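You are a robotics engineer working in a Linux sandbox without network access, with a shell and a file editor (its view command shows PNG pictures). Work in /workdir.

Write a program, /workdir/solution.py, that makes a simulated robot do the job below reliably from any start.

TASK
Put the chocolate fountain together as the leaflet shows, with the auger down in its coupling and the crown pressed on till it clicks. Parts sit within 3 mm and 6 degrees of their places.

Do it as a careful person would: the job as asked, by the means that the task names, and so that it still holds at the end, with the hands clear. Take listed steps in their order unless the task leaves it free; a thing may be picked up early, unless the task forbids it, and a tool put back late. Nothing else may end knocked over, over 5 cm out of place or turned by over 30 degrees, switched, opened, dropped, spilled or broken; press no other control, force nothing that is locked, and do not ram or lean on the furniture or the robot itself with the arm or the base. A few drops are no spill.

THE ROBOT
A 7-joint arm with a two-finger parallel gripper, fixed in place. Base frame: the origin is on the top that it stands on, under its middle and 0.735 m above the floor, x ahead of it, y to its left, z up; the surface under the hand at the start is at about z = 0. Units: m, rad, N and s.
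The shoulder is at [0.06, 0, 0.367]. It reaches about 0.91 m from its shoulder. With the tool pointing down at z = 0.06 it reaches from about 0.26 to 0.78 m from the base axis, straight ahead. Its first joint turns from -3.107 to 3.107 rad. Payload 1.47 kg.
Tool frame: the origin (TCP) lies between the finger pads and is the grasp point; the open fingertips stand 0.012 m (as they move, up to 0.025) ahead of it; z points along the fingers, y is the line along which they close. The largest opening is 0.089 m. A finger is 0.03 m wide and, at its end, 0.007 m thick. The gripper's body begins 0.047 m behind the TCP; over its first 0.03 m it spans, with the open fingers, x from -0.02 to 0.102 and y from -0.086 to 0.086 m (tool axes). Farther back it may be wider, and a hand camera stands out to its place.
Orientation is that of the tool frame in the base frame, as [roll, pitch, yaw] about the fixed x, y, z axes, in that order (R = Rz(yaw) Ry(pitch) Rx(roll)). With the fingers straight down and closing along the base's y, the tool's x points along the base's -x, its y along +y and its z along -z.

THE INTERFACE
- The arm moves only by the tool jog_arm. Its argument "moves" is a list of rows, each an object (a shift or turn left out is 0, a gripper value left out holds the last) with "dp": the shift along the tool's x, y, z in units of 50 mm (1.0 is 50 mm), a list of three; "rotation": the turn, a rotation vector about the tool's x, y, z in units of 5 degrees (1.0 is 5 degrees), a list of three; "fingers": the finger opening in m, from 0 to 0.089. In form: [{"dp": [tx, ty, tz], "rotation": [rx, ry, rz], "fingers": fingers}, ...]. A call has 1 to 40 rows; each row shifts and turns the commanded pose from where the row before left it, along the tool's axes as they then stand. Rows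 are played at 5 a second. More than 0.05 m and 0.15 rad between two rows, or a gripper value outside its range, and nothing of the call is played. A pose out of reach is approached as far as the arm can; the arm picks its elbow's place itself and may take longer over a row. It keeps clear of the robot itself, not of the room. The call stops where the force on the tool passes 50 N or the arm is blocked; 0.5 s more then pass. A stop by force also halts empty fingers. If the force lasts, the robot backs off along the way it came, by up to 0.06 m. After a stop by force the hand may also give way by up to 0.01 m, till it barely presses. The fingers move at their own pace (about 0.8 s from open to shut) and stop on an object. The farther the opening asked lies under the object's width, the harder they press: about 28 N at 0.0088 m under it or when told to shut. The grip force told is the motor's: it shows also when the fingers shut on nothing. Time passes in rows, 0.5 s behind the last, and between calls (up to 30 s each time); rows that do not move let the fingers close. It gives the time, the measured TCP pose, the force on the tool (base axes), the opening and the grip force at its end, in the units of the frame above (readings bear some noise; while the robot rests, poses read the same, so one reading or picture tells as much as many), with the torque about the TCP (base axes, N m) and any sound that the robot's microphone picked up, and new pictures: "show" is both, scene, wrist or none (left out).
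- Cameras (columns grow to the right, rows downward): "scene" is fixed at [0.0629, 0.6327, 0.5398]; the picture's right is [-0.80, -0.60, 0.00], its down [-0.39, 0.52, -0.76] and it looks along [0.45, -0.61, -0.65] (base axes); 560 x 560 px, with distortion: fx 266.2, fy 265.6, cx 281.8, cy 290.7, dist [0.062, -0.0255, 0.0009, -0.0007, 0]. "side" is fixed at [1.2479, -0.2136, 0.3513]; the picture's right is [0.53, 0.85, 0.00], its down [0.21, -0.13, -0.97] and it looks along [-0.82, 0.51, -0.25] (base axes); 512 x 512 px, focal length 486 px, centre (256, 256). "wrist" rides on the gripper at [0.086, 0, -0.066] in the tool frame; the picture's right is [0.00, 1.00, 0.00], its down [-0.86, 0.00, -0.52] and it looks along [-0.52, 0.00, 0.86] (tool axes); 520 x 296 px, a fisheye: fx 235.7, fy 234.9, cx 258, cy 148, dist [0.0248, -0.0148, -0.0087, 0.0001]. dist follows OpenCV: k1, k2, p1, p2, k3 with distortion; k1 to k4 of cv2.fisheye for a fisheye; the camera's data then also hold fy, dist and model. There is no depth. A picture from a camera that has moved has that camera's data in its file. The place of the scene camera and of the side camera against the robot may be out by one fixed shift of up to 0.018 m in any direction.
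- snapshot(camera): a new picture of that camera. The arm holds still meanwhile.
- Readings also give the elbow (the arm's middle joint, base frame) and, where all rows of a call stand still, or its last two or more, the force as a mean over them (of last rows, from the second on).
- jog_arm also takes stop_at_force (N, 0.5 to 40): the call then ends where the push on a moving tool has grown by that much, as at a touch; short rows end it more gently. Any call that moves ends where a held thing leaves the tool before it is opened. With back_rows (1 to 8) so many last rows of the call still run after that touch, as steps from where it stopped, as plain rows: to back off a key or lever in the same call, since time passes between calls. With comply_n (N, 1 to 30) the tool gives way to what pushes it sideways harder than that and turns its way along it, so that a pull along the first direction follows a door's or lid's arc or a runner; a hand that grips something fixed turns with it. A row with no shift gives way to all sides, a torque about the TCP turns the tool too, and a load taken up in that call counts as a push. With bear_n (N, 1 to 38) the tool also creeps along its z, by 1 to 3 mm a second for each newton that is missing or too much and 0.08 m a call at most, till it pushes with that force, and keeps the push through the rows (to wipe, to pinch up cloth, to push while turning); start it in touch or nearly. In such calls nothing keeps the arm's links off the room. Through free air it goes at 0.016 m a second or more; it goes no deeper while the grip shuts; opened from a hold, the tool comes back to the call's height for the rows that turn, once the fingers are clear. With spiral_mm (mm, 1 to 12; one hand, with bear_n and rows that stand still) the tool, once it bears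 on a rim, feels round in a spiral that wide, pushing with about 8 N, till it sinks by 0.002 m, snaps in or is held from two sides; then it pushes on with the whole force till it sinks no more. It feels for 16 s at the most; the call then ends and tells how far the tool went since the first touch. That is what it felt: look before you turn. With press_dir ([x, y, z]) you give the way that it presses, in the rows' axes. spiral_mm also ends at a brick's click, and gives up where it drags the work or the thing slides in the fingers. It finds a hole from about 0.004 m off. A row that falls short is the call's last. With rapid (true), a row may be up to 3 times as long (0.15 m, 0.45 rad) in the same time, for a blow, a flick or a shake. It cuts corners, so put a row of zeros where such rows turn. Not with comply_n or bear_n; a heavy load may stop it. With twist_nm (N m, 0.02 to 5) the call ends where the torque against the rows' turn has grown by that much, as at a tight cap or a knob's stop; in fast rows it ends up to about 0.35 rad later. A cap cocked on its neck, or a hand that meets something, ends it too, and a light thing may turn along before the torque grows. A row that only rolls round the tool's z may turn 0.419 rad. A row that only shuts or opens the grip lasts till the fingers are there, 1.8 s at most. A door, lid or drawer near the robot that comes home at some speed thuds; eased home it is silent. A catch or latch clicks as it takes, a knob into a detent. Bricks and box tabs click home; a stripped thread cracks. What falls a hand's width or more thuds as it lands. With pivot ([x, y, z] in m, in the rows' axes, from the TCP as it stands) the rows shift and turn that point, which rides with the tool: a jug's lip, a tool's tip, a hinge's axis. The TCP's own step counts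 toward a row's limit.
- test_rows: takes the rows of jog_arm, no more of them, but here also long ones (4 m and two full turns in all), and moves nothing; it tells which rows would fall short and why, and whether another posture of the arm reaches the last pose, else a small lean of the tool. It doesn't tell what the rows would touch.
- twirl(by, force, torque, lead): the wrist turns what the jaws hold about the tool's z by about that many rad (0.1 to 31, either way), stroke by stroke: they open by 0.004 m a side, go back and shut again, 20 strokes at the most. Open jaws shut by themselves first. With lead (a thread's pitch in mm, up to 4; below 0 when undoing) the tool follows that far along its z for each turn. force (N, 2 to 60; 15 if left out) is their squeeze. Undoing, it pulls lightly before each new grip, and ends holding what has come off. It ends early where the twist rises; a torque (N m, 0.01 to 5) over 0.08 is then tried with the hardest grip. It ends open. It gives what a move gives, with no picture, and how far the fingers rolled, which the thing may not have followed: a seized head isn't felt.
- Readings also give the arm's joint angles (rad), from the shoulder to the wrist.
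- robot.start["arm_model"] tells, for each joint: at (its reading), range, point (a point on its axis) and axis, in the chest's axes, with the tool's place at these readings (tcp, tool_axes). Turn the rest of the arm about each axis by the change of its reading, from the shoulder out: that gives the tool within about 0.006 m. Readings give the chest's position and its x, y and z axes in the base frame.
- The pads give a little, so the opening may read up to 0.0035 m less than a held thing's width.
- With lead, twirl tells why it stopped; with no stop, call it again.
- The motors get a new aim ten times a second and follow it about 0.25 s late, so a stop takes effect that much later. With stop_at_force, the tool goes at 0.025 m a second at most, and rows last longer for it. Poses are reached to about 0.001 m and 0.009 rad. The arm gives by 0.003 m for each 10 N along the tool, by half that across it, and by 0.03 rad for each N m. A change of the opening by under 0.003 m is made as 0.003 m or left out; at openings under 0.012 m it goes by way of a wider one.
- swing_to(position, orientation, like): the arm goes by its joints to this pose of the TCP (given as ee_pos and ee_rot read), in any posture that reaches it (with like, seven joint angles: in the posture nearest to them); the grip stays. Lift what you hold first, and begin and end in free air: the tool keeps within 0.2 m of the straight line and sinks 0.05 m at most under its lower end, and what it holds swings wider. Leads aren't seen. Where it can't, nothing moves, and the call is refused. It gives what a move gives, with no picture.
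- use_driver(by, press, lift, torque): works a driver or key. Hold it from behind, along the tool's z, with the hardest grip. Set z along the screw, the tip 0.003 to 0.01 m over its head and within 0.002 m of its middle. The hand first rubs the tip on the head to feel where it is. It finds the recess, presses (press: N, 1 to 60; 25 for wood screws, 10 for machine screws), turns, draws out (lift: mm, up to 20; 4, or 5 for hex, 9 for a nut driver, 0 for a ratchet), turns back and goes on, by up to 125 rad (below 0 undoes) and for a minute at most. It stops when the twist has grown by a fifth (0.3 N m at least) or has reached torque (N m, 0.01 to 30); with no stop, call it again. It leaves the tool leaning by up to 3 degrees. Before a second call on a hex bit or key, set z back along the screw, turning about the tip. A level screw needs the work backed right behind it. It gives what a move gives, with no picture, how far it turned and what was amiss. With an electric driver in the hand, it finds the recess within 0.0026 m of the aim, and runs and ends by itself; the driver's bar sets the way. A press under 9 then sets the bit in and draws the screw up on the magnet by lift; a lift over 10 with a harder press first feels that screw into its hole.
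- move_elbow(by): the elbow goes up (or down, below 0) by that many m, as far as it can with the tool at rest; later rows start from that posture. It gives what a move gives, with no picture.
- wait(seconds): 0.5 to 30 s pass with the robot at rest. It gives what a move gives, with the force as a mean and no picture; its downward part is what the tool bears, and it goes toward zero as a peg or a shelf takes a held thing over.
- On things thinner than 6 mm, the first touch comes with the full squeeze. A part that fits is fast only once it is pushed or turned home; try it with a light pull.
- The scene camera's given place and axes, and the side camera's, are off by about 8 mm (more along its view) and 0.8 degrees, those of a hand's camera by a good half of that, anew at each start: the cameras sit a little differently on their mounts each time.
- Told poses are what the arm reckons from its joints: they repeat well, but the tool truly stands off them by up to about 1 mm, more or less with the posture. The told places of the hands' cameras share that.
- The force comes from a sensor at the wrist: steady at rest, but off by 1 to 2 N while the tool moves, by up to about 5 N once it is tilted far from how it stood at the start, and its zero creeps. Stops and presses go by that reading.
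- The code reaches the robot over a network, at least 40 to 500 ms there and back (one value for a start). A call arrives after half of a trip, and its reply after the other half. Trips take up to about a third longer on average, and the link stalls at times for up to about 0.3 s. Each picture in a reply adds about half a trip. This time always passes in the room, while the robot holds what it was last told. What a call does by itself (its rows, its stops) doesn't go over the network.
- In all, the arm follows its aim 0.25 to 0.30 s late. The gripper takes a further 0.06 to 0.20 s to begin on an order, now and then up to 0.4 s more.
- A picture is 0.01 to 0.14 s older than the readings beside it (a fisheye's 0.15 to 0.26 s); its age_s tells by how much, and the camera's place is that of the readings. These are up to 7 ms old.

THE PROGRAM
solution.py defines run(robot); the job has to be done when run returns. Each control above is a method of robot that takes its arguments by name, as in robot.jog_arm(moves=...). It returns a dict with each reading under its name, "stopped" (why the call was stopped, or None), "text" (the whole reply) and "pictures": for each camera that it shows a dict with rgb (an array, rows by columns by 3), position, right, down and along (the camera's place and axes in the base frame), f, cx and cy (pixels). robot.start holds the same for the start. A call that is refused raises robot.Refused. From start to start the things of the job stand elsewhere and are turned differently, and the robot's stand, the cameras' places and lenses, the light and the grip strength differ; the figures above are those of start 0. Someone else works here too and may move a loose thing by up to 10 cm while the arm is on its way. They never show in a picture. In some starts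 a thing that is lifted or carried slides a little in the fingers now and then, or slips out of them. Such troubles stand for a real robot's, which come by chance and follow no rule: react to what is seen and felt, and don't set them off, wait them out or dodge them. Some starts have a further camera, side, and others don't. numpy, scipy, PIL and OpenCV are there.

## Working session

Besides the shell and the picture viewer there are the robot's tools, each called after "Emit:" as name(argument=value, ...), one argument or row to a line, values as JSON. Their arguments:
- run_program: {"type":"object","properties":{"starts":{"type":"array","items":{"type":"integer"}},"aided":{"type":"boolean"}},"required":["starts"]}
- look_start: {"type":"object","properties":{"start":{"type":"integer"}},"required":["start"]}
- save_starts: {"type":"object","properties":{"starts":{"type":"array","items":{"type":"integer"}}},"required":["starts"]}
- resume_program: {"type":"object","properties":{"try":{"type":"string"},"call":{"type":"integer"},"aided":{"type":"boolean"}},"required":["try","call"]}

Start 0 reads:
t: 0.0
ee_pos: [0.414, 0.1558, 0.304]
ee_rot: [-3.14, 0.0, -3.14]
force: [0.0, 0.0, 0.0]
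wrist_torque: [0.0, 0.0, 0.0]
finger_gap: 0.0889
grasp_force: 0.1
joint angles: [1.337, -0.387, -0.852, 2.36, -0.332, 1.07, -2.454]
elbow: [0.08, -0.086, 0.651]
chest position: [-0.0, -0.0001, 0.3669]
chest axes: [[1.0, 0.0, 0.0], [0.0, 1.0, 0.0], [0.0, 0.0, 1.0]]
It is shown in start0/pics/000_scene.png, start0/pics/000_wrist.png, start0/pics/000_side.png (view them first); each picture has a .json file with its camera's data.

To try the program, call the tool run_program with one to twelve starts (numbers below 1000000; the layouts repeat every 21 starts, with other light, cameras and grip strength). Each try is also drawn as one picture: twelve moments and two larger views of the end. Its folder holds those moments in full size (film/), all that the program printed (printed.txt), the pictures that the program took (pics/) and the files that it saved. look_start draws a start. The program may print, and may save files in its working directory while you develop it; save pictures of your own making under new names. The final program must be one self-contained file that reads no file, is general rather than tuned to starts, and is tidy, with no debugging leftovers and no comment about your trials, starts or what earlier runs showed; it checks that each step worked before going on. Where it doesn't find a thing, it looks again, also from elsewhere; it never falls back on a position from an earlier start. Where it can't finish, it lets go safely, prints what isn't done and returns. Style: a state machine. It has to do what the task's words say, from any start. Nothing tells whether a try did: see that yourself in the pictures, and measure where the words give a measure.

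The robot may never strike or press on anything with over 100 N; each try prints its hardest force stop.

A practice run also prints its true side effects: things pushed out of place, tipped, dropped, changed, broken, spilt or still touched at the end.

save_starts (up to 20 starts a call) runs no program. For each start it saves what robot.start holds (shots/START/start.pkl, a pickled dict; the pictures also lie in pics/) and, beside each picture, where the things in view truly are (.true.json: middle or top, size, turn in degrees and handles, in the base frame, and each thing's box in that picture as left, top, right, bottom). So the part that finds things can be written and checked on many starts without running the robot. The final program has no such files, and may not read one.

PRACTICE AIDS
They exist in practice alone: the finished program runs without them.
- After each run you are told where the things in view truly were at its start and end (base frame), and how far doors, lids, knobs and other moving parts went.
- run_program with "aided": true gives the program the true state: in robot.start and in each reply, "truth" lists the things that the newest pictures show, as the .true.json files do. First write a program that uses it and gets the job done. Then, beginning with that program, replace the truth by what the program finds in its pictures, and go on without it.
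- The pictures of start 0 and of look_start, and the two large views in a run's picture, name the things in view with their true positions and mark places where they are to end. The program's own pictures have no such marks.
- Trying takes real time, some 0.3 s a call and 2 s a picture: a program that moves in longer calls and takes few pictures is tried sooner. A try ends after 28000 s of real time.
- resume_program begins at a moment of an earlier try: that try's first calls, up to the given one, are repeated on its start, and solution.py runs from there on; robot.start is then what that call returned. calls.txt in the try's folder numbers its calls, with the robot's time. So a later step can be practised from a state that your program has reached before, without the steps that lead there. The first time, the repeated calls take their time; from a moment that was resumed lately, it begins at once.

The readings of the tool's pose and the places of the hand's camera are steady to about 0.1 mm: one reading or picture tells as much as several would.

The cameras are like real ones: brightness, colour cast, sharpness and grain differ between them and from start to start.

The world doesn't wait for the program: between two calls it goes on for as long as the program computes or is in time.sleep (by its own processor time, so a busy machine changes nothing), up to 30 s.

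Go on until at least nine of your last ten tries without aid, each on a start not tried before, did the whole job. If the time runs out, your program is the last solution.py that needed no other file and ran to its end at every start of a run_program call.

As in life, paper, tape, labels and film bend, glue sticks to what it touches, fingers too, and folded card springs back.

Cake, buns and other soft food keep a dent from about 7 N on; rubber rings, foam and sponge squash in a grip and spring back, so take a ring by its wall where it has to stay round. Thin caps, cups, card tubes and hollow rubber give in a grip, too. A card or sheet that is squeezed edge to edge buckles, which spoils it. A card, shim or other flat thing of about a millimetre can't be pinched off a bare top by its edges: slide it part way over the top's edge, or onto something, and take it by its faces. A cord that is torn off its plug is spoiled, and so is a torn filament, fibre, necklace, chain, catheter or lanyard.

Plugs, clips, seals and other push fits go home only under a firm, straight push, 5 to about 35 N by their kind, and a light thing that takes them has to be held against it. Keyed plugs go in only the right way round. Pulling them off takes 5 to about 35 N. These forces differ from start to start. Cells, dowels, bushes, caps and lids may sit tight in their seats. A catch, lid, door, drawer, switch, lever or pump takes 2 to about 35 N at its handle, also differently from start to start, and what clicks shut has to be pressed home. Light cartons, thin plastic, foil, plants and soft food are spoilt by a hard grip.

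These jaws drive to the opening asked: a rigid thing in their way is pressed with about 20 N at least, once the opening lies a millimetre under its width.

```bash
cd /workdir; ls -laR . | head -50; for f in start0/pics/*.json; do echo $f; cat $f; echo; done; nproc; free -g; python3 -c "import cv2, scipy, numpy; print(cv2.__version__, scipy.__version__, numpy.__version__)"; pip list 2>/dev/null
```

```text
.:
total 16
drwxr-xr-x  4 agent agent 4096 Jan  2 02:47 .
drwxr-xr-x 22 root  root  4096 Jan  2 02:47 ..
drwxr-xr-x  2 agent agent 4096 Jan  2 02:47 pics
drwxr-xr-x  3 agent agent 4096 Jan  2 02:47 start0

./pics:
total 8
drwxr-xr-x 2 agent agent 4096 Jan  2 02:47 .
drwxr-xr-x 4 agent agent 4096 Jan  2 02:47 ..

./start0:
total 12
drwxr-xr-x 3 agent agent 4096 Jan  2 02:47 .
drwxr-xr-x 4 agent agent 4096 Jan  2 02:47 ..
drwxr-xr-x 2 agent agent 4096 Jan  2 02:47 pics

./start0/pics:
total 1168
drwxr-xr-x 2 agent agent   4096 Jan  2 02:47 .
drwxr-xr-x 3 agent agent   4096 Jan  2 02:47 ..
-rw-r--r-- 1 agent agent    277 Jan  1  1970 000_scene.json
-rw-r--r-- 1 agent agent 509459 Jan  1  1970 000_scene.png
-rw-r--r-- 1 agent agent    198 Jan  1  1970 000_side.json
-rw-r--r-- 1 agent agent 403277 Jan  1  1970 000_side.png
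-rw-r--r-- 1 agent agent    273 Jan  1  1970 000_wrist.json
-rw-r--r-- 1 agent agent 255878 Jan  1  1970 000_wrist.png
start0/pics/000_scene.json
{"position": [0.0629, 0.6327, 0.5398], "right": [-0.8013, -0.5983, 0.0], "down": [-0.3908, 0.5233, -0.7573], "along": [0.4531, -0.6068, -0.6531], "f": 266.2, "cx": 281.8, "cy": 290.7, "fy": 265.6, "dist": [0.062, -0.0255, 0.0009, -0.0007, 0], "model": "radial", "age_s": 0.049}
start0/pics/000_side.json
{"position": [1.2479, -0.2136, 0.3513], "right": [0.5277, 0.8495, 0.0], "down": [0.2083, -0.1294, -0.9695], "along": [-0.8235, 0.5115, -0.2453], "f": 486.0, "cx": 256.0, "cy": 256.0, "age_s": 0.042}
start0/pics/000_wrist.json
{"position": [0.3268, 0.1552, 0.3707], "right": [-0.0023, 1.0, -0.0008], "down": [0.8559, 0.0025, 0.5171], "along": [0.5171, 0.0006, -0.8559], "f": 235.7, "cx": 258.0, "cy": 148.0, "fy": 234.9, "dist": [0.0248, -0.0148, -0.0087, 0.0001], "model": "fisheye", "age_s": 0.247}
2
               total        used        free      shared  buff/cache   available
Mem:               3           0           3           0           0           3
Swap:              0           0           0
4.12.0 1.16.1 2.3.5
```

View /workdir/start0/pics/000_scene.png

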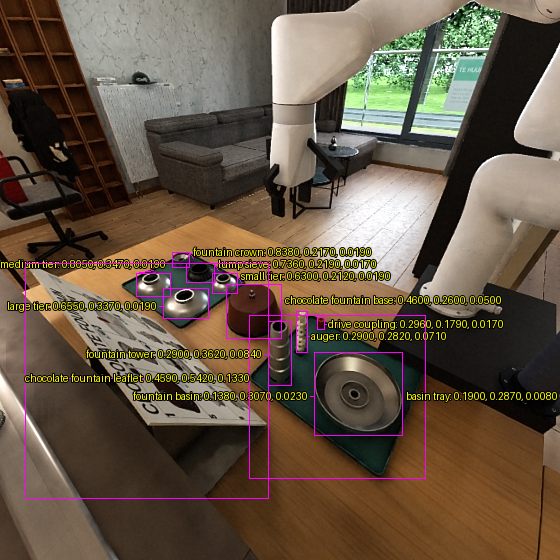

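View /workdir/start0/pics/000_wrist.png

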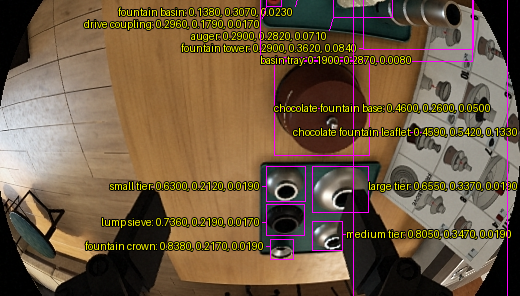

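View /workdir/start0/pics/000_side.png

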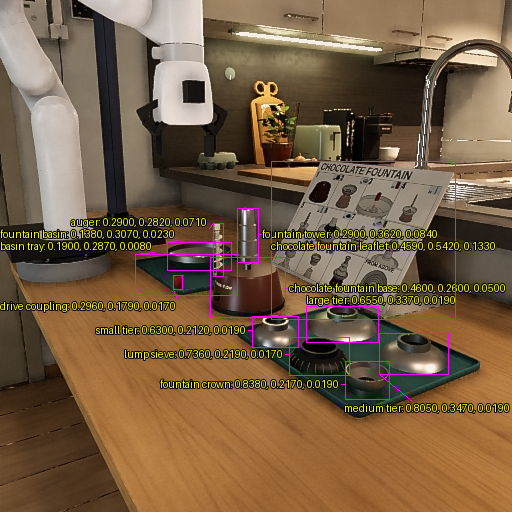

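Emit:
save_starts(
  starts=[0,1,2,3,4,5,6,7,8,9,10,11,12,13,14,15,16,17,18,19],
)

```text
shots/0: start.pkl, pics/000_scene.true.json, pics/000_wrist.true.json, pics/000_side.true.json
shots/1: start.pkl, pics/000_scene.true.json, pics/000_wrist.true.json, pics/000_side.true.json
shots/2: start.pkl, pics/000_scene.true.json, pics/000_wrist.true.json, pics/000_side.true.json
shots/3: start.pkl, pics/000_scene.true.json, pics/000_wrist.true.json, pics/000_side.true.json
shots/4: start.pkl, pics/000_scene.true.json, pics/000_wrist.true.json, pics/000_side.true.json
shots/5: start.pkl, pics/000_scene.true.json, pics/000_wrist.true.json, pics/000_side.true.json
shots/6: start.pkl, pics/000_scene.true.json, pics/000_wrist.true.json, pics/000_side.true.json
shots/7: start.pkl, pics/000_scene.true.json, pics/000_wrist.true.json, pics/000_side.true.json
shots/8: start.pkl, pics/000_scene.true.json, pics/000_wrist.true.json, pics/000_side.true.json
shots/9: start.pkl, pics/000_scene.true.json, pics/000_wrist.true.json, pics/000_side.true.json
shots/10: start.pkl, pics/000_scene.true.json, pics/000_wrist.true.json, pics/000_side.true.json
shots/11: start.pkl, pics/000_scene.true.json, pics/000_wrist.true.json, pics/000_side.true.json
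shots/12: start.pkl, pics/000_scene.true.json, pics/000_wrist.true.json, pics/000_side.true.json
shots/13: start.pkl, pics/000_scene.true.json, pics/000_wrist.true.json, pics/000_side.true.json
shots/14: start.pkl, pics/000_scene.true.json, pics/000_wrist.true.json, pics/000_side.true.json
shots/15: start.pkl, pics/000_scene.true.json, pics/000_wrist.true.json, pics/000_side.true.json
shots/16: start.pkl, pics/000_scene.true.json, pics/000_wrist.true.json, pics/000_side.true.json
shots/17: start.pkl, pics/000_scene.true.json, pics/000_wrist.true.json, pics/000_side.true.json
shots/18: start.pkl, pics/000_scene.true.json, pics/000_wrist.true.json, pics/000_side.true.json
shots/19: start.pkl, pics/000_scene.true.json, pics/000_wrist.true.json, pics/000_side.true.json
```

```bash
cd /workdir; ls -R shots/0; cat shots/0/pics/000_scene.true.json; python3 -c "
import pickle
d=pickle.load(open('shots/0/start.pkl','rb'))
for k,v in d.items():
    if k=='pictures':
        for c,p in v.items(): print(c,{a:(b if a!='rgb' else b.shape) for a,b in p.items()})
    else: print(k,repr(v))
"
```

```text
shots/0:
pics
start.pkl

shots/0/pics:
000_scene.json
000_scene.png
000_scene.true.json
000_side.json
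000_side.png
000_side.true.json
000_wrist.json
000_wrist.png
000_wrist.true.json
{"time_s": 0.0, "things": [{"name": "chocolate fountain base", "centre": [0.46, 0.26, 0.05], "size": [0.15, 0.15, 0.099], "yaw": 0.0, "tilt": 0, "foot_top_z": [0.0, 0.099], "box": [226, 284, 281, 338]}, {"name": "fountain basin", "centre": [0.138, 0.307, 0.023], "size": [0.166, 0.166, 0.038], "yaw": 0.0, "tilt": 0, "foot_top_z": [0.004, 0.042], "box": [314, 352, 402, 435]}, {"name": "drive coupling", "centre": [0.296, 0.179, 0.017], "size": [0.018, 0.018, 0.026], "yaw": -6.0, "tilt": 0, "foot_top_z": [0.004, 0.03], "box": [317, 317, 324, 329]}, {"name": "auger", "centre": [0.29, 0.282, 0.071], "size": [0.022, 0.022, 0.133], "yaw": 0.0, "tilt": 0, "foot_top_z": [0.005, 0.138], "box": [296, 311, 307, 352]}, {"name": "fountain tower", "centre": [0.29, 0.362, 0.084], "size": [0.049, 0.049, 0.16], "yaw": 0.0, "tilt": 0, "foot_top_z": [0.004, 0.165], "box": [268, 321, 291, 385]}, {"name": "lump sieve", "centre": [0.736, 0.219, 0.017], "size": [0.09, 0.09, 0.025], "yaw": 0.0, "tilt": 0, "foot_top_z": [0.004, 0.029], "box": [186, 263, 214, 282]}, {"name": "large tier", "centre": [0.655, 0.337, 0.019], "size": [0.124, 0.124, 0.03], "yaw": 0.0, "tilt": 0, "foot_top_z": [0.004, 0.034], "box": [163, 288, 208, 318]}, {"name": "medium tier", "centre": [0.805, 0.347, 0.019], "size": [0.1, 0.1, 0.03], "yaw": 0.0, "tilt": 0, "foot_top_z": [0.004, 0.034], "box": [136, 273, 170, 296]}, {"name": "small tier", "centre": [0.63, 0.212, 0.019], "size": [0.078, 0.078, 0.03], "yaw": 0.0, "tilt": 0, "foot_top_z": [0.004, 0.034], "box": [212, 273, 237, 293]}, {"name": "fountain crown", "centre": [0.838, 0.217, 0.019], "size": [0.056, 0.056, 0.029], "yaw": 0.0, "tilt": 0, "foot_top_z": [0.004, 0.033], "box": [172, 252,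 189, 267]}, {"name": "basin tray", "centre": [0.19, 0.287, 0.008], "size": [0.3, 0.25, 0.016], "yaw": 0.0, "tilt": 0, "foot_top_z": [0.0, 0.017], "box": [249, 315, 425, 478]}, {"name": "chocolate fountain leaflet", "centre": [0.459, 0.542, 0.133], "size": [0.42, 0.193, 0.265], "yaw": -4.0, "tilt": 0, "foot_top_z": [0.0, 0.265], "box": [25, 263, 268, 498]}]}stopped None
text 't: 0.0\nee_pos: [0.414, 0.1558, 0.304]\nee_rot: [-3.14, 0.0, -3.14]\nforce: [0.0, 0.0, 0.0]\nwrist_torque: [0.0, 0.0, 0.0]\nfinger_gap: 0.0889\ngrasp_force: 0.1\njoint angles: [1.337, -0.387, -0.852, 2.36, -0.332, 1.07, -2.454]\nelbow: [0.08, -0.086, 0.651]\nchest position: [-0.0, -0.0001, 0.3669]\nchest axes: [[1.0, 0.0, 0.0], [0.0, 1.0, 0.0], [0.0, 0.0, 1.0]]'
t 0.0
ee_pos [0.414, 0.1558, 0.304]
ee_rot [-3.14, 0.0, -3.14]
force [0.0, 0.0, 0.0]
wrist_torque [0.0, 0.0, 0.0]
finger_gap 0.0889
grasp_force 0.1
joint angles [1.337, -0.387, -0.852, 2.36, -0.332, 1.07, -2.454]
elbow [0.08, -0.086, 0.651]
chest position [-0.0, -0.0001, 0.3669]
chest axes [[1.0, 0.0, 0.0], [0.0, 1.0, 0.0], [0.0, 0.0, 1.0]]
scene {'position': array([0.0629, 0.6327, 0.5398]), 'right': array([-0.8013, -0.5983,  0.    ]), 'down': array([-0.3908,  0.5233, -0.7573]), 'along': array([ 0.4531, -0.6068, -0.6531]), 'f': 266.2, 'cx': 281.8, 'cy': 290.7, 'fy': 265.6, 'dist': array([ 0.062 , -0.0255,  0.0009, -0.0007,  0.    ]), 'model': 'radial', 'age_s': 0.049, 'rgb': (560, 560, 3)}
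wrist {'position': array([0.3268, 0.1552, 0.3707]), 'right': array([-2.3e-03,  1.0e+00, -8.0e-04]), 'down': array([0.8559, 0.0025, 0.5171]), 'along': array([ 5.171e-01,  6.000e-04, -8.559e-01]), 'f': 235.7, 'cx': 258.0, 'cy': 148.0, 'fy': 234.9, 'dist': array([ 0.0248, -0.0148, -0.0087,  0.0001]), 'model': 'fisheye', 'age_s': 0.247, 'rgb': (296, 520, 3)}
side {'position': array([ 1.2479, -0.2136,  0.3513]), 'right': array([0.5277, 0.8495, 0.    ]), 'down': array([ 0.2083, -0.1294, -0.9695]), 'along': array([-0.8235,  0.5115, -0.2453]), 'f': 486.0, 'cx': 256.0, 'cy': 256.0, 'age_s': 0.042, 'rgb': (512, 512, 3)}
arm_model {'at': [1.33779, -0.38764, -0.85155, 2.35916, -0.33126, 1.06989, -2.45428], 'range': [[-3.05433, 3.05433], [-2.02458, 2.05949], [-3.05433, 3.05433], [-0.05236, 3.15905], [-3.05433, 3.05433], [-1.65806, 3.10669], [-3.05433, 3.05433]], 'point': [[0.06, 0.0, 0.0], [0.06, 0.0, 0.0], [0.0344, -0.1077, 0.2713], [0.0802, -0.0857, 0.2844], [0.3554, 0.1079, 0.1839], [0.3554, 0.1079, 0.1839], [0.4141, 0.1561, 0.0868]], 'axis': [[0.0, 0.0, 1.0], [-0.973, 0.2309, 0.0], [-0.0873, -0.3677, 0.9258], [-0.4802, 0.8298, 0.2843], [0.6772, 0.5567, -0.4811], [-0.6354, 0.7722, -0.0008], [-0.0002, -0.0012, -1.0]], 'slides': [False, False, False, False, False, False, False], 'tcp': [0.414, 0.1559, -0.063], 'tool_axes': [[-1.0, -0.0012, 0.0002], [-0.0012, 1.0, -0.0012], [-0.0002, -0.0012, -1.0]]}
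```

Emit:
save_starts(
  starts=[20,21,22,23,24,25,26,27,28,29,30,31,32,33,34,35,36,37,38,39],
)

```text
shots/20: start.pkl, pics/000_scene.true.json, pics/000_wrist.true.json, pics/000_side.true.json
shots/21: start.pkl, pics/000_scene.true.json, pics/000_wrist.true.json, pics/000_side.true.json
shots/22: start.pkl, pics/000_scene.true.json, pics/000_wrist.true.json, pics/000_side.true.json
shots/23: start.pkl, pics/000_scene.true.json, pics/000_wrist.true.json, pics/000_side.true.json
shots/24: start.pkl, pics/000_scene.true.json, pics/000_wrist.true.json, pics/000_side.true.json
shots/25: start.pkl, pics/000_scene.true.json, pics/000_wrist.true.json, pics/000_side.true.json
shots/26: start.pkl, pics/000_scene.true.json, pics/000_wrist.true.json, pics/000_side.true.json
shots/27: start.pkl, pics/000_scene.true.json, pics/000_wrist.true.json, pics/000_side.true.json
shots/28: start.pkl, pics/000_scene.true.json, pics/000_wrist.true.json, pics/000_side.true.json
shots/29: start.pkl, pics/000_scene.true.json, pics/000_wrist.true.json, pics/000_side.true.json
shots/30: start.pkl, pics/000_scene.true.json, pics/000_wrist.true.json, pics/000_side.true.json
shots/31: start.pkl, pics/000_scene.true.json, pics/000_wrist.true.json, pics/000_side.true.json
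shots/32: start.pkl, pics/000_scene.true.json, pics/000_wrist.true.json, pics/000_side.true.json
shots/33: start.pkl, pics/000_scene.true.json, pics/000_wrist.true.json, pics/000_side.true.json
shots/34: start.pkl, pics/000_scene.true.json, pics/000_wrist.true.json, pics/000_side.true.json
shots/35: start.pkl, pics/000_scene.true.json, pics/000_wrist.true.json, pics/000_side.true.json
shots/36: start.pkl, pics/000_scene.true.json, pics/000_wrist.true.json, pics/000_side.true.json
shots/37: start.pkl, pics/000_scene.true.json, pics/000_wrist.true.json, pics/000_side.true.json
shots/38: start.pkl, pics/000_scene.true.json, pics/000_wrist.true.json, pics/000_side.true.json
shots/39: start.pkl, pics/000_scene.true.json, pics/000_wrist.true.json, pics/000_side.true.json
```

```bash
cd /workdir; cat > tr.py <<'E'
import json,glob,pickle
for s in range(40):
    T={}
    for f in glob.glob(f'shots/{s}/pics/*.true.json'):
        for t in json.load(open(f))['things']: T[t['name']]=t
    d=pickle.load(open(f'shots/{s}/start.pkl','rb'))
    print('---',s,d['ee_pos'],d['ee_rot'],list(d['pictures']),d['pictures']['scene']['position'],d['pictures']['scene']['f'],d['pictures']['wrist']['f'],d['pictures']['wrist']['rgb'].shape)
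    if s<23:
      for n,t in T.items(): print('   ',n[-16:].ljust(16),t['centre'],t['size'],t['yaw'],t['foot_top_z'])
E
python3 tr.py > tr.txt; head -c 29000 tr.txt
```

```text
--- 0 [0.414, 0.1558, 0.304] [-3.14, 0.0, -3.14] ['scene', 'wrist', 'side'] [0.0629 0.6327 0.5398] 266.2 235.7 (296, 520, 3)
    te fountain base [0.46, 0.26, 0.05] [0.15, 0.15, 0.099] 0.0 [0.0, 0.099]
    fountain basin   [0.138, 0.307, 0.023] [0.166, 0.166, 0.038] 0.0 [0.004, 0.042]
    drive coupling   [0.296, 0.179, 0.017] [0.018, 0.018, 0.026] -6.0 [0.004, 0.03]
    auger            [0.29, 0.282, 0.071] [0.022, 0.022, 0.133] 0.0 [0.005, 0.138]
    fountain tower   [0.29, 0.362, 0.084] [0.049, 0.049, 0.16] 0.0 [0.004, 0.165]
    lump sieve       [0.736, 0.219, 0.017] [0.09, 0.09, 0.025] 0.0 [0.004, 0.029]
    large tier       [0.655, 0.337, 0.019] [0.124, 0.124, 0.03] 0.0 [0.004, 0.034]
    medium tier      [0.805, 0.347, 0.019] [0.1, 0.1, 0.03] 0.0 [0.004, 0.034]
    small tier       [0.63, 0.212, 0.019] [0.078, 0.078, 0.03] 0.0 [0.004, 0.034]
    fountain crown   [0.838, 0.217, 0.019] [0.056, 0.056, 0.029] 0.0 [0.004, 0.033]
    basin tray       [0.19, 0.287, 0.008] [0.3, 0.25, 0.016] 0.0 [0.0, 0.017]
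    fountain leaflet [0.459, 0.542, 0.133] [0.42, 0.193, 0.265] -4.0 [0.0, 0.265]
--- 1 [0.2946, -0.2145, 0.2859] [-3.142, 0.0, -3.14] ['scene', 'wrist', 'side'] [ 0.0656 -0.4947  0.5351] 241.8 235.7 (296, 520, 3)
    te fountain base [0.26, -0.41, 0.05] [0.15, 0.15, 0.099] -90.0 [0.0, 0.099]
    fountain basin   [0.301, -0.069, 0.023] [0.166, 0.166, 0.038] -90.0 [0.004, 0.042]
    drive coupling   [0.175, -0.16, 0.017] [0.018, 0.018, 0.026] -90.0 [0.004, 0.03]
    auger            [0.276, -0.221, 0.071] [0.022, 0.022, 0.133] -90.0 [0.005, 0.138]
    fountain tower   [0.356, -0.221, 0.084] [0.049, 0.049, 0.16] -90.0 [0.004, 0.165]
    lump sieve       [0.217, -0.686, 0.017] [0.09, 0.09, 0.025] -90.0 [0.004, 0.029]
    large tier       [0.334, -0.604, 0.019] [0.124, 0.124, 0.03] -90.0 [0.004, 0.034]
    medium tier      [0.345, -0.754, 0.019] [0.1, 0.1, 0.03] -90.0 [0.004, 0.034]
    small tier       [0.209, -0.58, 0.019] [0.078, 0.078, 0.03] -90.0 [0.004, 0.034]
    fountain crown   [0.216, -0.788, 0.019] [0.056, 0.056, 0.029] -90.0 [0.004, 0.033]
    basin tray       [0.281, -0.121, 0.008] [0.3, 0.25, 0.016] -90.0 [0.0, 0.017]
    fountain leaflet [0.536, -0.452, 0.133] [0.42, 0.193, 0.265] -89.0 [0.0, 0.265]
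--- 2 [0.445, 0.1285, 0.3325] [-3.14, 0.002, 3.142] ['scene', 'wrist', 'side'] [0.0623 0.6315 0.5406] 262.5 235.7 (296, 520, 3)
    te fountain base [0.41, 0.26, 0.05] [0.15, 0.15, 0.099] 0.0 [0.0, 0.099]
    fountain basin   [0.088, 0.307, 0.023] [0.166, 0.166, 0.038] 0.0 [0.004, 0.042]
    drive coupling   [0.239, 0.192, 0.017] [0.018, 0.018, 0.026] -72.0 [0.004, 0.03]
    auger            [0.24, 0.282, 0.071] [0.022, 0.022, 0.133] 0.0 [0.005, 0.138]
    fountain tower   [0.24, 0.362, 0.084] [0.049, 0.049, 0.16] 0.0 [0.004, 0.165]
    lump sieve       [0.677, 0.214, 0.017] [0.09, 0.09, 0.025] 0.0 [0.004, 0.029]
    large tier       [0.596, 0.332, 0.019] [0.124, 0.124, 0.03] 0.0 [0.004, 0.034]
    medium tier      [0.746, 0.342, 0.019] [0.1, 0.1, 0.03] 0.0 [0.004, 0.034]
    small tier       [0.571, 0.207, 0.019] [0.078, 0.078, 0.03] 0.0 [0.004, 0.034]
    fountain crown   [0.779, 0.212, 0.019] [0.056, 0.056, 0.029] 0.0 [0.004, 0.033]
    tier tray        [0.671, 0.282, 0.006] [0.3, 0.25, 0.012] 0.0 [0.0, 0.012]
--- 3 [0.3427, 0.1433, 0.3354] [-3.142, -0.002, 3.141] ['scene', 'wrist', 'side'] [ 0.4045 -0.4814  0.6973] 267.1 235.7 (296, 520, 3)
    te fountain base [0.438, -0.071, 0.05] [0.15, 0.15, 0.099] -45.0 [0.0, 0.099]
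    fountain basin   [0.244, 0.19, 0.023] [0.166, 0.166, 0.038] -45.0 [0.004, 0.042]
    drive coupling   [0.245, 0.013, 0.017] [0.018, 0.018, 0.026] 14.0 [0.004, 0.03]
    auger            [0.334, 0.065, 0.071] [0.022, 0.022, 0.133] -45.0 [0.005, 0.138]
    fountain tower   [0.39, 0.122, 0.084] [0.049, 0.049, 0.16] -45.0 [0.004, 0.165]
    lump sieve       [0.605, -0.295, 0.017] [0.09, 0.09, 0.025] -45.0 [0.004, 0.029]
    large tier       [0.631, -0.154, 0.019] [0.124, 0.124, 0.03] -45.0 [0.004, 0.034]
    medium tier      [0.744, -0.253, 0.019] [0.1, 0.1, 0.03] -45.0 [0.004, 0.034]
    small tier       [0.525, -0.225, 0.019] [0.078, 0.078, 0.03] -45.0 [0.004, 0.034]
    fountain crown   [0.675, -0.368, 0.019] [0.056, 0.056, 0.029] -45.0 [0.004, 0.033]
    basin tray       [0.267, 0.139, 0.008] [0.3, 0.25, 0.016] -45.0 [0.0, 0.017]
    fountain leaflet [0.647, 0.105, 0.133] [0.42, 0.193, 0.265] -46.0 [0.0, 0.265]
--- 4 [0.4455, 0.0599, 0.3229] [3.141, 0.002, 3.138] ['scene', 'wrist', 'side'] [0.056  0.6313 0.6978] 258.0 235.7 (296, 520, 3)
    te fountain base [0.46, 0.26, 0.05] [0.15, 0.15, 0.099] 0.0 [0.0, 0.099]
    fountain basin   [0.138, 0.307, 0.023] [0.166, 0.166, 0.038] 0.0 [0.004, 0.042]
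    drive coupling   [0.285, 0.196, 0.017] [0.018, 0.018, 0.026] -95.0 [0.004, 0.03]
    auger            [0.29, 0.282, 0.071] [0.022, 0.022, 0.133] 0.0 [0.005, 0.138]
    fountain tower   [0.29, 0.362, 0.084] [0.049, 0.049, 0.16] 0.0 [0.004, 0.165]
    lump sieve       [0.736, 0.219, 0.017] [0.09, 0.09, 0.025] 0.0 [0.004, 0.029]
    large tier       [0.655, 0.337, 0.019] [0.124, 0.124, 0.03] 0.0 [0.004, 0.034]
    medium tier      [0.805, 0.347, 0.019] [0.1, 0.1, 0.03] 0.0 [0.004, 0.034]
    small tier       [0.63, 0.212, 0.019] [0.078, 0.078, 0.03] 0.0 [0.004, 0.034]
    fountain crown   [0.838, 0.217, 0.019] [0.056, 0.056, 0.029] 0.0 [0.004, 0.033]
--- 5 [0.4537, 0.1667, 0.3526] [-3.141, -0.002, 3.14] ['scene', 'wrist', 'side'] [ 0.0629 -0.4794  0.5437] 285.9 235.7 (296, 520, 3)
    te fountain base [0.495, 0.127, 0.05] [0.15, 0.15, 0.099] -135.0 [0.0, 0.099]
    fountain basin   [0.757, 0.342, 0.023] [0.166, 0.166, 0.038] -131.0 [0.004, 0.042]
    drive coupling   [0.6, 0.362, 0.017] [0.018, 0.018, 0.026] 117.0 [0.004, 0.03]
    auger            [0.638, 0.244, 0.071] [0.022, 0.022, 0.133] -131.0 [0.005, 0.138]
    fountain tower   [0.698, 0.192, 0.084] [0.049, 0.049, 0.16] -131.0 [0.004, 0.165]
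    lump sieve       [0.269, -0.025, 0.017] [0.09, 0.09, 0.025] -138.0 [0.004, 0.029]
    large tier       [0.408, -0.059, 0.019] [0.124, 0.124, 0.03] -138.0 [0.004, 0.034]
    medium tier      [0.303, -0.167, 0.019] [0.1, 0.1, 0.03] -138.0 [0.004, 0.034]
    small tier       [0.344, 0.051, 0.019] [0.078, 0.078, 0.03] -138.0 [0.004, 0.034]
    fountain crown   [0.192, -0.091, 0.019] [0.056, 0.056, 0.029] -138.0 [0.004, 0.033]
    fountain leaflet [0.692, -0.069, 0.133] [0.42, 0.193, 0.265] -133.0 [0.0, 0.265]
    tier tray        [0.319, -0.072, 0.006] [0.3, 0.25, 0.012] -138.0 [0.0, 0.012]
--- 6 [0.4594, -0.0592, 0.285] [3.141, 0.0, -3.141] ['scene', 'wrist', 'side'] [ 0.2291 -0.4844  0.5364] 254.6 235.7 (296, 520, 3)
    te fountain base [0.49, -0.21, 0.05] [0.15, 0.15, 0.099] -180.0 [0.0, 0.099]
    fountain basin   [0.812, -0.257, 0.023] [0.166, 0.166, 0.038] 180.0 [0.004, 0.042]
    drive coupling   [0.693, -0.154, 0.017] [0.018, 0.018, 0.026] 8.0 [0.004, 0.03]
    auger            [0.66, -0.232, 0.071] [0.022, 0.022, 0.133] 180.0 [0.005, 0.138]
    fountain tower   [0.66, -0.312, 0.084] [0.049, 0.049, 0.16] 180.0 [0.004, 0.165]
    lump sieve       [0.214, -0.169, 0.017] [0.09, 0.09, 0.025] 180.0 [0.004, 0.029]
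    large tier       [0.295, -0.287, 0.019] [0.124, 0.124, 0.03] 180.0 [0.004, 0.034]
    medium tier      [0.145, -0.297, 0.019] [0.1, 0.1, 0.03] -180.0 [0.004, 0.034]
    small tier       [0.32, -0.162, 0.019] [0.078, 0.078, 0.03] -180.0 [0.004, 0.034]
    fountain crown   [0.112, -0.167, 0.019] [0.056, 0.056, 0.029] -180.0 [0.004, 0.033]
    tier tray        [0.22, -0.237, 0.006] [0.3, 0.25, 0.012] -180.0 [0.0, 0.012]
    basin tray       [0.76, -0.237, 0.008] [0.3, 0.25, 0.016] 180.0 [0.0, 0.017]
--- 7 [0.4298, 0.3169, 0.3039] [3.141, 0.0, 3.14] ['scene', 'wrist', 'side'] [ 0.408  -0.4746  0.5484] 240.4 235.7 (296, 520, 3)
    te fountain base [0.51, 0.21, 0.05] [0.15, 0.15, 0.099] 0.0 [0.0, 0.099]
    fountain basin   [0.188, 0.257, 0.023] [0.166, 0.166, 0.038] 0.0 [0.004, 0.042]
    drive coupling   [0.289, 0.135, 0.017] [0.018, 0.018, 0.026] 142.0 [0.004, 0.03]
    auger            [0.34, 0.232, 0.071] [0.022, 0.022, 0.133] 0.0 [0.005, 0.138]
    fountain tower   [0.34, 0.312, 0.084] [0.049, 0.049, 0.16] 0.0 [0.004, 0.165]
    lump sieve       [0.779, 0.161, 0.017] [0.09, 0.09, 0.025] 2.0 [0.004, 0.029]
    large tier       [0.695, 0.277, 0.019] [0.124, 0.124, 0.03] 2.0 [0.004, 0.034]
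    medium tier      [0.845, 0.291, 0.019] [0.1, 0.1, 0.03] 2.0 [0.004, 0.034]
    small tier       [0.674, 0.152, 0.019] [0.078, 0.078, 0.03] 2.0 [0.004, 0.034]
    fountain crown   [0.882, 0.162, 0.019] [0.056, 0.056, 0.029] 2.0 [0.004, 0.033]
    fountain leaflet [0.496, 0.488, 0.133] [0.42, 0.193, 0.265] 2.0 [0.0, 0.265]
    basin tray       [0.24, 0.237, 0.008] [0.3, 0.25, 0.016] 0.0 [0.0, 0.017]Traceback (most recent call last):
  File "/workdir/tr.py", line 9, in <module>
    for n,t in T.items(): print('   ',n[-16:].ljust(16),t['centre'],t['size'],t['yaw'],t['foot_top_z'])
                                                                    ~^^^^^^^^
KeyError: 'size'
```

```bash
cd /workdir; cat > tr.py <<'E'
import json,glob,pickle
for s in range(40):
    T={}
    for f in glob.glob(f'shots/{s}/pics/*.true.json'):
        for t in json.load(open(f))['things']: T[t['name']]=t
    d=pickle.load(open(f'shots/{s}/start.pkl','rb'))
    print('---',s,d['ee_pos'],list(d['pictures'])[2:],d['pictures']['scene']['position'],d['pictures']['scene']['f'],d['pictures']['wrist']['f'],d['pictures']['scene']['rgb'].shape)
    if 7<s<24:
      o=''
      for n,t in T.items():
        if 'size' in t: o+=f"{n.split()[-2][:3] if 'tier' in n or 'tray' in n else ''}{n.split()[-1][:5]}{t['centre'][:2]}{t['yaw']:.0f} "
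        else: o+=str(t)
      print('   ',o)
E
python3 tr.py > tr.txt; head -c 29000 tr.txt
```

```text
--- 0 [0.414, 0.1558, 0.304] ['side'] [0.0629 0.6327 0.5398] 266.2 235.7 (560, 560, 3)
--- 1 [0.2946, -0.2145, 0.2859] ['side'] [ 0.0656 -0.4947  0.5351] 241.8 235.7 (560, 560, 3)
--- 2 [0.445, 0.1285, 0.3325] ['side'] [0.0623 0.6315 0.5406] 262.5 235.7 (560, 560, 3)
--- 3 [0.3427, 0.1433, 0.3354] ['side'] [ 0.4045 -0.4814  0.6973] 267.1 235.7 (560, 560, 3)
--- 4 [0.4455, 0.0599, 0.3229] ['side'] [0.056  0.6313 0.6978] 258.0 235.7 (560, 560, 3)
--- 5 [0.4537, 0.1667, 0.3526] ['side'] [ 0.0629 -0.4794  0.5437] 285.9 235.7 (560, 560, 3)
--- 6 [0.4594, -0.0592, 0.285] ['side'] [ 0.2291 -0.4844  0.5364] 254.6 235.7 (560, 560, 3)
--- 7 [0.4298, 0.3169, 0.3039] ['side'] [ 0.408  -0.4746  0.5484] 240.4 235.7 (560, 560, 3)
--- 8 [0.3698, 0.1278, 0.2834] ['side'] [0.0617 0.6329 0.5389] 275.6 235.7 (560, 560, 3)
    base[0.46, 0.26]0 basin[0.116, 0.3]2 coupl[0.237, 0.225]-137 auger[0.269, 0.28]2 tower[0.266, 0.359]2 sieve[0.736, 0.208]-1 lartier[0.657, 0.327]-1 medtier[0.807, 0.335]-1 smatier[0.63, 0.202]-1 crown[0.833, 0.234]169 bastray[0.169, 0.281]2 
--- 9 [0.3441, 0.1396, 0.376] ['side'] [0.2311 0.6297 0.5419] 270.1 235.7 (560, 560, 3)
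    base[0.495, 0.198]-135 basin[0.756, 0.392]-135 coupl[0.634, 0.361]-79 auger[0.631, 0.303]-135 tower[0.687, 0.246]-135 sieve[0.271, 0.032]-135 lartier[0.412, 0.006]-135 medtier[0.313, -0.108]-135 smatier[0.341, 0.112]-135 crown[0.197, -0.039]-135 tietray[0.323, -0.012]-135 
--- 10 [0.4192, 0.1959, 0.3504] ['side'] [0.3963 0.6304 0.6981] 249.7 235.7 (560, 560, 3)
    base[0.41, 0.26]0 basin[0.088, 0.307]0 coupl[0.226, 0.175]100 auger[0.24, 0.282]0 tower[0.24, 0.362]0 sieve[0.686, 0.219]0 lartier[0.605, 0.337]0 medtier[0.755, 0.347]0 smatier[0.58, 0.212]0 crown[0.788, 0.217]0 leafl[0.404, 0.542]4 tietray[0.68, 0.287]0 
--- 11 [0.5111, -0.1554, 0.2747] ['side'] [ 0.4061 -0.4827  0.5367] 266.6 235.7 (560, 560, 3)
    base[0.509, -0.141]-45 basin[0.315, 0.119]-45 coupl[0.275, -0.005]16 auger[0.404, -0.006]-45 tower[0.461, 0.051]-45 sieve[0.675, -0.366]-45 lartier[0.701, -0.225]-45 medtier[0.815, -0.324]-45 smatier[0.595, -0.296]-45 crown[0.746, -0.439]-45 leafl[0.708, 0.044]-45 tietray[0.719, -0.313]-45 bastray[0.337, 0.069]-45 
--- 12 [0.2957, -0.277, 0.3074] ['side'] [ 0.3956 -0.6305  0.6981] 258.1 235.7 (560, 560, 3)
    base[0.49, -0.21]-180 basin[0.812, -0.257]180 coupl[0.697, -0.22]-138 auger[0.66, -0.232]180 tower[0.66, -0.312]180 sieve[0.214, -0.169]180 lartier[0.295, -0.287]180 medtier[0.145, -0.297]-180 smatier[0.32, -0.162]-180 crown[0.112, -0.167]-180 tietray[0.22, -0.237]-180 leafl[0.468, -0.485]-178 
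--- 13 [0.2018, -0.3173, 0.3424] ['side'] [ 0.0622 -0.6306  0.5416] 252.9 235.7 (560, 560, 3)
    base[0.49, -0.21]-180 basin[0.812, -0.257]180 coupl[0.718, -0.149]66 auger[0.66, -0.232]180 tower[0.66, -0.312]180 sieve[0.214, -0.169]180 lartier[0.295, -0.287]180 medtier[0.145, -0.297]-180 smatier[0.32, -0.162]-180 crown[0.112, -0.167]-180 tietray[0.22, -0.237]-180 leafl[0.45, -0.489]-176 plug[0.08, -0.696]0 
--- 14 [0.3847, 0.0195, 0.3769] ['side'] [ 0.0677 -0.6316  0.7058] 267.8 235.7 (560, 560, 3)
    base[0.495, 0.198]-135 basin[0.771, 0.416]-135 coupl[0.633, 0.463]-28 auger[0.646, 0.325]-135 tower[0.703, 0.269]-135 sieve[0.271, 0.032]-135 lartier[0.412, 0.006]-135 medtier[0.313, -0.108]-135 smatier[0.341, 0.112]-135 crown[0.197, -0.039]-135 tietray[0.323, -0.012]-135 
--- 15 [0.3137, -0.2935, 0.2852] ['side'] [ 0.2273 -0.489   0.5332] 267.6 235.7 (560, 560, 3)
    base[0.49, -0.21]-180 basin[0.812, -0.257]180 coupl[0.688, -0.174]-158 auger[0.66, -0.232]180 tower[0.66, -0.312]180 sieve[0.214, -0.169]180 lartier[0.295, -0.287]180 medtier[0.145, -0.297]-180 smatier[0.32, -0.162]-180 crown[0.112, -0.167]-180 tietray[0.22, -0.237]-180 leafl[0.518, -0.493]-179 
--- 16 [0.4297, -0.1722, 0.3182] ['side'] [ 0.0644 -0.6289  0.5459] 260.5 235.7 (560, 560, 3)
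    base[0.509, -0.141]-45 basin[0.293, 0.132]-44 coupl[0.31, -0.055]136 auger[0.384, 0.008]-44 tower[0.44, 0.065]-44 sieve[0.675, -0.366]-45 lartier[0.701, -0.225]-45 medtier[0.815, -0.324]-45 smatier[0.595, -0.296]-45 crown[0.738, -0.426]-48 leafl[0.656, 0.093]-44 bastray[0.316, 0.081]-44 
--- 17 [0.4196, 0.33, 0.3289] ['side'] [0.0632 0.4871 0.5368] 250.5 235.7 (560, 560, 3)
    base[0.46, 0.26]0 basin[0.117, 0.307]-1 coupl[0.268, 0.182]106 auger[0.269, 0.28]-1 tower[0.27, 0.36]-1 sieve[0.738, 0.211]2 lartier[0.652, 0.325]2 medtier[0.801, 0.342]2 smatier[0.632, 0.2]2 crown[0.828, 0.23]-97 leafl[0.418, 0.528]1 bastray[0.169, 0.286]-1 
--- 18 [0.345, -0.1873, 0.3116] ['side'] [ 0.0624 -0.4962  0.6931] 242.2 235.7 (560, 560, 3)
    base[0.49, -0.21]-180 basin[0.834, -0.244]-177 coupl[0.714, -0.235]-82 auger[0.681, -0.226]-177 tower[0.684, -0.306]-177 sieve[0.214, -0.169]180 lartier[0.295, -0.287]180 medtier[0.145, -0.297]-180 smatier[0.32, -0.162]-180 crown[0.112, -0.167]-180 tietray[0.22, -0.237]-180 leafl[0.513, -0.493]175 
--- 19 [0.3779, -0.0561, 0.3664] ['side'] [ 0.0688 -0.4817  0.5473] 251.8 235.7 (560, 560, 3)
    base[0.509, -0.141]-45 basin[0.315, 0.119]-45 coupl[0.301, -0.047]171 auger[0.404, -0.006]-45 tower[0.461, 0.051]-45 sieve[0.669, -0.367]-46 lartier[0.697, -0.227]-46 medtier[0.809, -0.328]-46 smatier[0.59, -0.296]-46 crown[0.738, -0.442]-46 bastray[0.337, 0.069]-45 leafl[0.691, 0.077]-42 
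--- 20 [0.2561, 0.275, 0.2758] ['side'] [0.0641 0.4932 0.5347] 270.3 235.7 (560, 560, 3)
    base[0.46, 0.26]0 basin[0.138, 0.307]0 coupl[0.252, 0.224]117 auger[0.29, 0.282]0 tower[0.29, 0.362]0 sieve[0.736, 0.219]0 lartier[0.655, 0.337]0 medtier[0.805, 0.347]0 smatier[0.63, 0.212]0 crown[0.838, 0.217]0 bastray[0.19, 0.287]0 leafl[0.411, 0.531]-1 
--- 21 [0.1251, 0.3768, 0.3169] ['side'] [0.3967 0.6323 0.6963] 256.8 235.7 (560, 560, 3)
    base[0.46, 0.26]0 basin[0.138, 0.307]0 coupl[0.296, 0.179]-6 auger[0.29, 0.282]0 tower[0.29, 0.362]0 sieve[0.736, 0.219]0 lartier[0.655, 0.337]0 medtier[0.805, 0.347]0 smatier[0.63, 0.212]0 crown[0.838, 0.217]0 bastray[0.19, 0.287]0 leafl[0.46, 0.542]-4 
--- 22 [0.4091, -0.2168, 0.338] ['side'] [ 0.0544 -0.4903  0.692 ] 244.5 235.7 (560, 560, 3)
    base[0.26, -0.41]-90 basin[0.301, -0.069]-90 coupl[0.175, -0.16]-90 auger[0.276, -0.221]-90 tower[0.356, -0.221]-90 sieve[0.217, -0.686]-90 lartier[0.334, -0.604]-90 medtier[0.345, -0.754]-90 smatier[0.209, -0.58]-90 crown[0.216, -0.788]-90 leafl[0.536, -0.452]-89 bastray[0.281, -0.121]-90 {'name': 'kitchen tap lever', 'centre': [0.775, -0.377, 0.247], 'handles': [[0.778, -0.373, 0.313]], 'moves': 'turns', 'axis': [0.64, 0.77, 0.0], 'pivot': [0.766, -0.387, 0.228], 'now': -0.0, 'shut_open': [0.0, 40.0], 'box': [545, 165, 597, 207]}
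--- 23 [0.323, 0.2636, 0.295] ['side'] [0.0598 0.4872 0.5349] 251.8 235.7 (560, 560, 3)
    base[0.41, 0.26]0 basin[0.088, 0.307]0 coupl[0.239, 0.192]-72 auger[0.24, 0.282]0 tower[0.24, 0.362]0 sieve[0.677, 0.214]0 lartier[0.596, 0.332]0 medtier[0.746, 0.342]0 smatier[0.571, 0.207]0 crown[0.779, 0.212]0 bastray[0.14, 0.287]0 leafl[0.438, 0.539]-3 
--- 24 [0.3842, 0.2588, 0.3648] ['side'] [ 0.4076 -0.6301  0.6996] 265.1 235.7 (560, 560, 3)
--- 25 [0.434, 0.2013, 0.3556] ['side'] [0.0623 0.6312 0.541 ] 282.6 235.7 (560, 560, 3)
--- 26 [0.4145, -0.2061, 0.3541] ['side'] [0.0638 0.6291 0.5449] 292.2 235.7 (560, 560, 3)
--- 27 [0.4585, -0.064, 0.2862] ['side'] [ 0.229  -0.4845  0.5363] 252.4 235.7 (560, 560, 3)
--- 28 [0.2486, 0.3692, 0.2838] ['side'] [ 0.4041 -0.4785  0.5401] 263.1 235.7 (560, 560, 3)
--- 29 [0.4624, -0.022, 0.3035] ['side'] [0.0651 0.4906 0.5361] 240.8 235.7 (560, 560, 3)
--- 30 [0.2325, 0.3212, 0.2754] ['side'] [0.3974 0.4859 0.6938] 249.7 235.7 (560, 560, 3)
--- 31 [0.4627, 0.0219, 0.2938] ['side'] [0.0568 0.485  0.6951] 243.8 235.7 (560, 560, 3)
--- 32 [0.3848, -0.1283, 0.3644] ['side'] [ 0.3952 -0.632   0.6969] 273.4 235.7 (560, 560, 3)
--- 33 [0.4601, 0.0501, 0.3596] ['side'] [ 0.4002 -0.4788  0.5394] 253.5 235.7 (560, 560, 3)
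--- 34 [0.4583, 0.0621, 0.291] ['side'] [ 0.2255 -0.4825  0.6966] 246.4 235.7 (560, 560, 3)
--- 35 [0.4075, -0.1732, 0.337] ['side'] [0.0687 0.6363 0.702 ] 254.5 235.7 (560, 560, 3)
--- 36 [0.1445, -0.3772, 0.3277] ['side'] [ 0.3967 -0.495   0.6906] 248.0 235.7 (560, 560, 3)
--- 37 [0.3409, -0.1969, 0.2756] ['side'] [0.0511 0.4832 0.6955] 244.1 235.7 (560, 560, 3)
--- 38 [0.4465, -0.0021, 0.2954] ['side'] [0.2258 0.485  0.6949] 242.3 235.7 (560, 560, 3)
--- 39 [0.4604, -0.0494, 0.3683] ['side'] [ 0.2294 -0.4852  0.6959] 245.1 235.7 (560, 560, 3)
```

```bash
cd /workdir; cat > mont.py <<'E'
import cv2,numpy as np,sys,pickle
def mont(ims,cols,sz=None):
    if sz: ims=[cv2.resize(i,sz,interpolation=cv2.INTER_AREA) for i in ims]
    while len(ims)%cols: ims.append(np.zeros_like(ims[0]))
    return np.vstack([np.hstack(ims[i:i+cols]) for i in range(0,len(ims),cols)])
if __name__=='__main__':
    ims=[]
    for s in range(21):
        d=pickle.load(open(f'shots/{s}/start.pkl','rb'))
        im=d['pictures']['scene']['rgb'][:,:,::-1].copy()
        cv2.putText(im,str(s),(5,25),0,1,(0,255,255),2)
        ims.append(im)
    cv2.imwrite('m1.png',mont(ims[:9],3))
    cv2.imwrite('m2.png',mont(ims[9:],4,(480,480)))
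E
python3 mont.py
```

```text
(no output)
```

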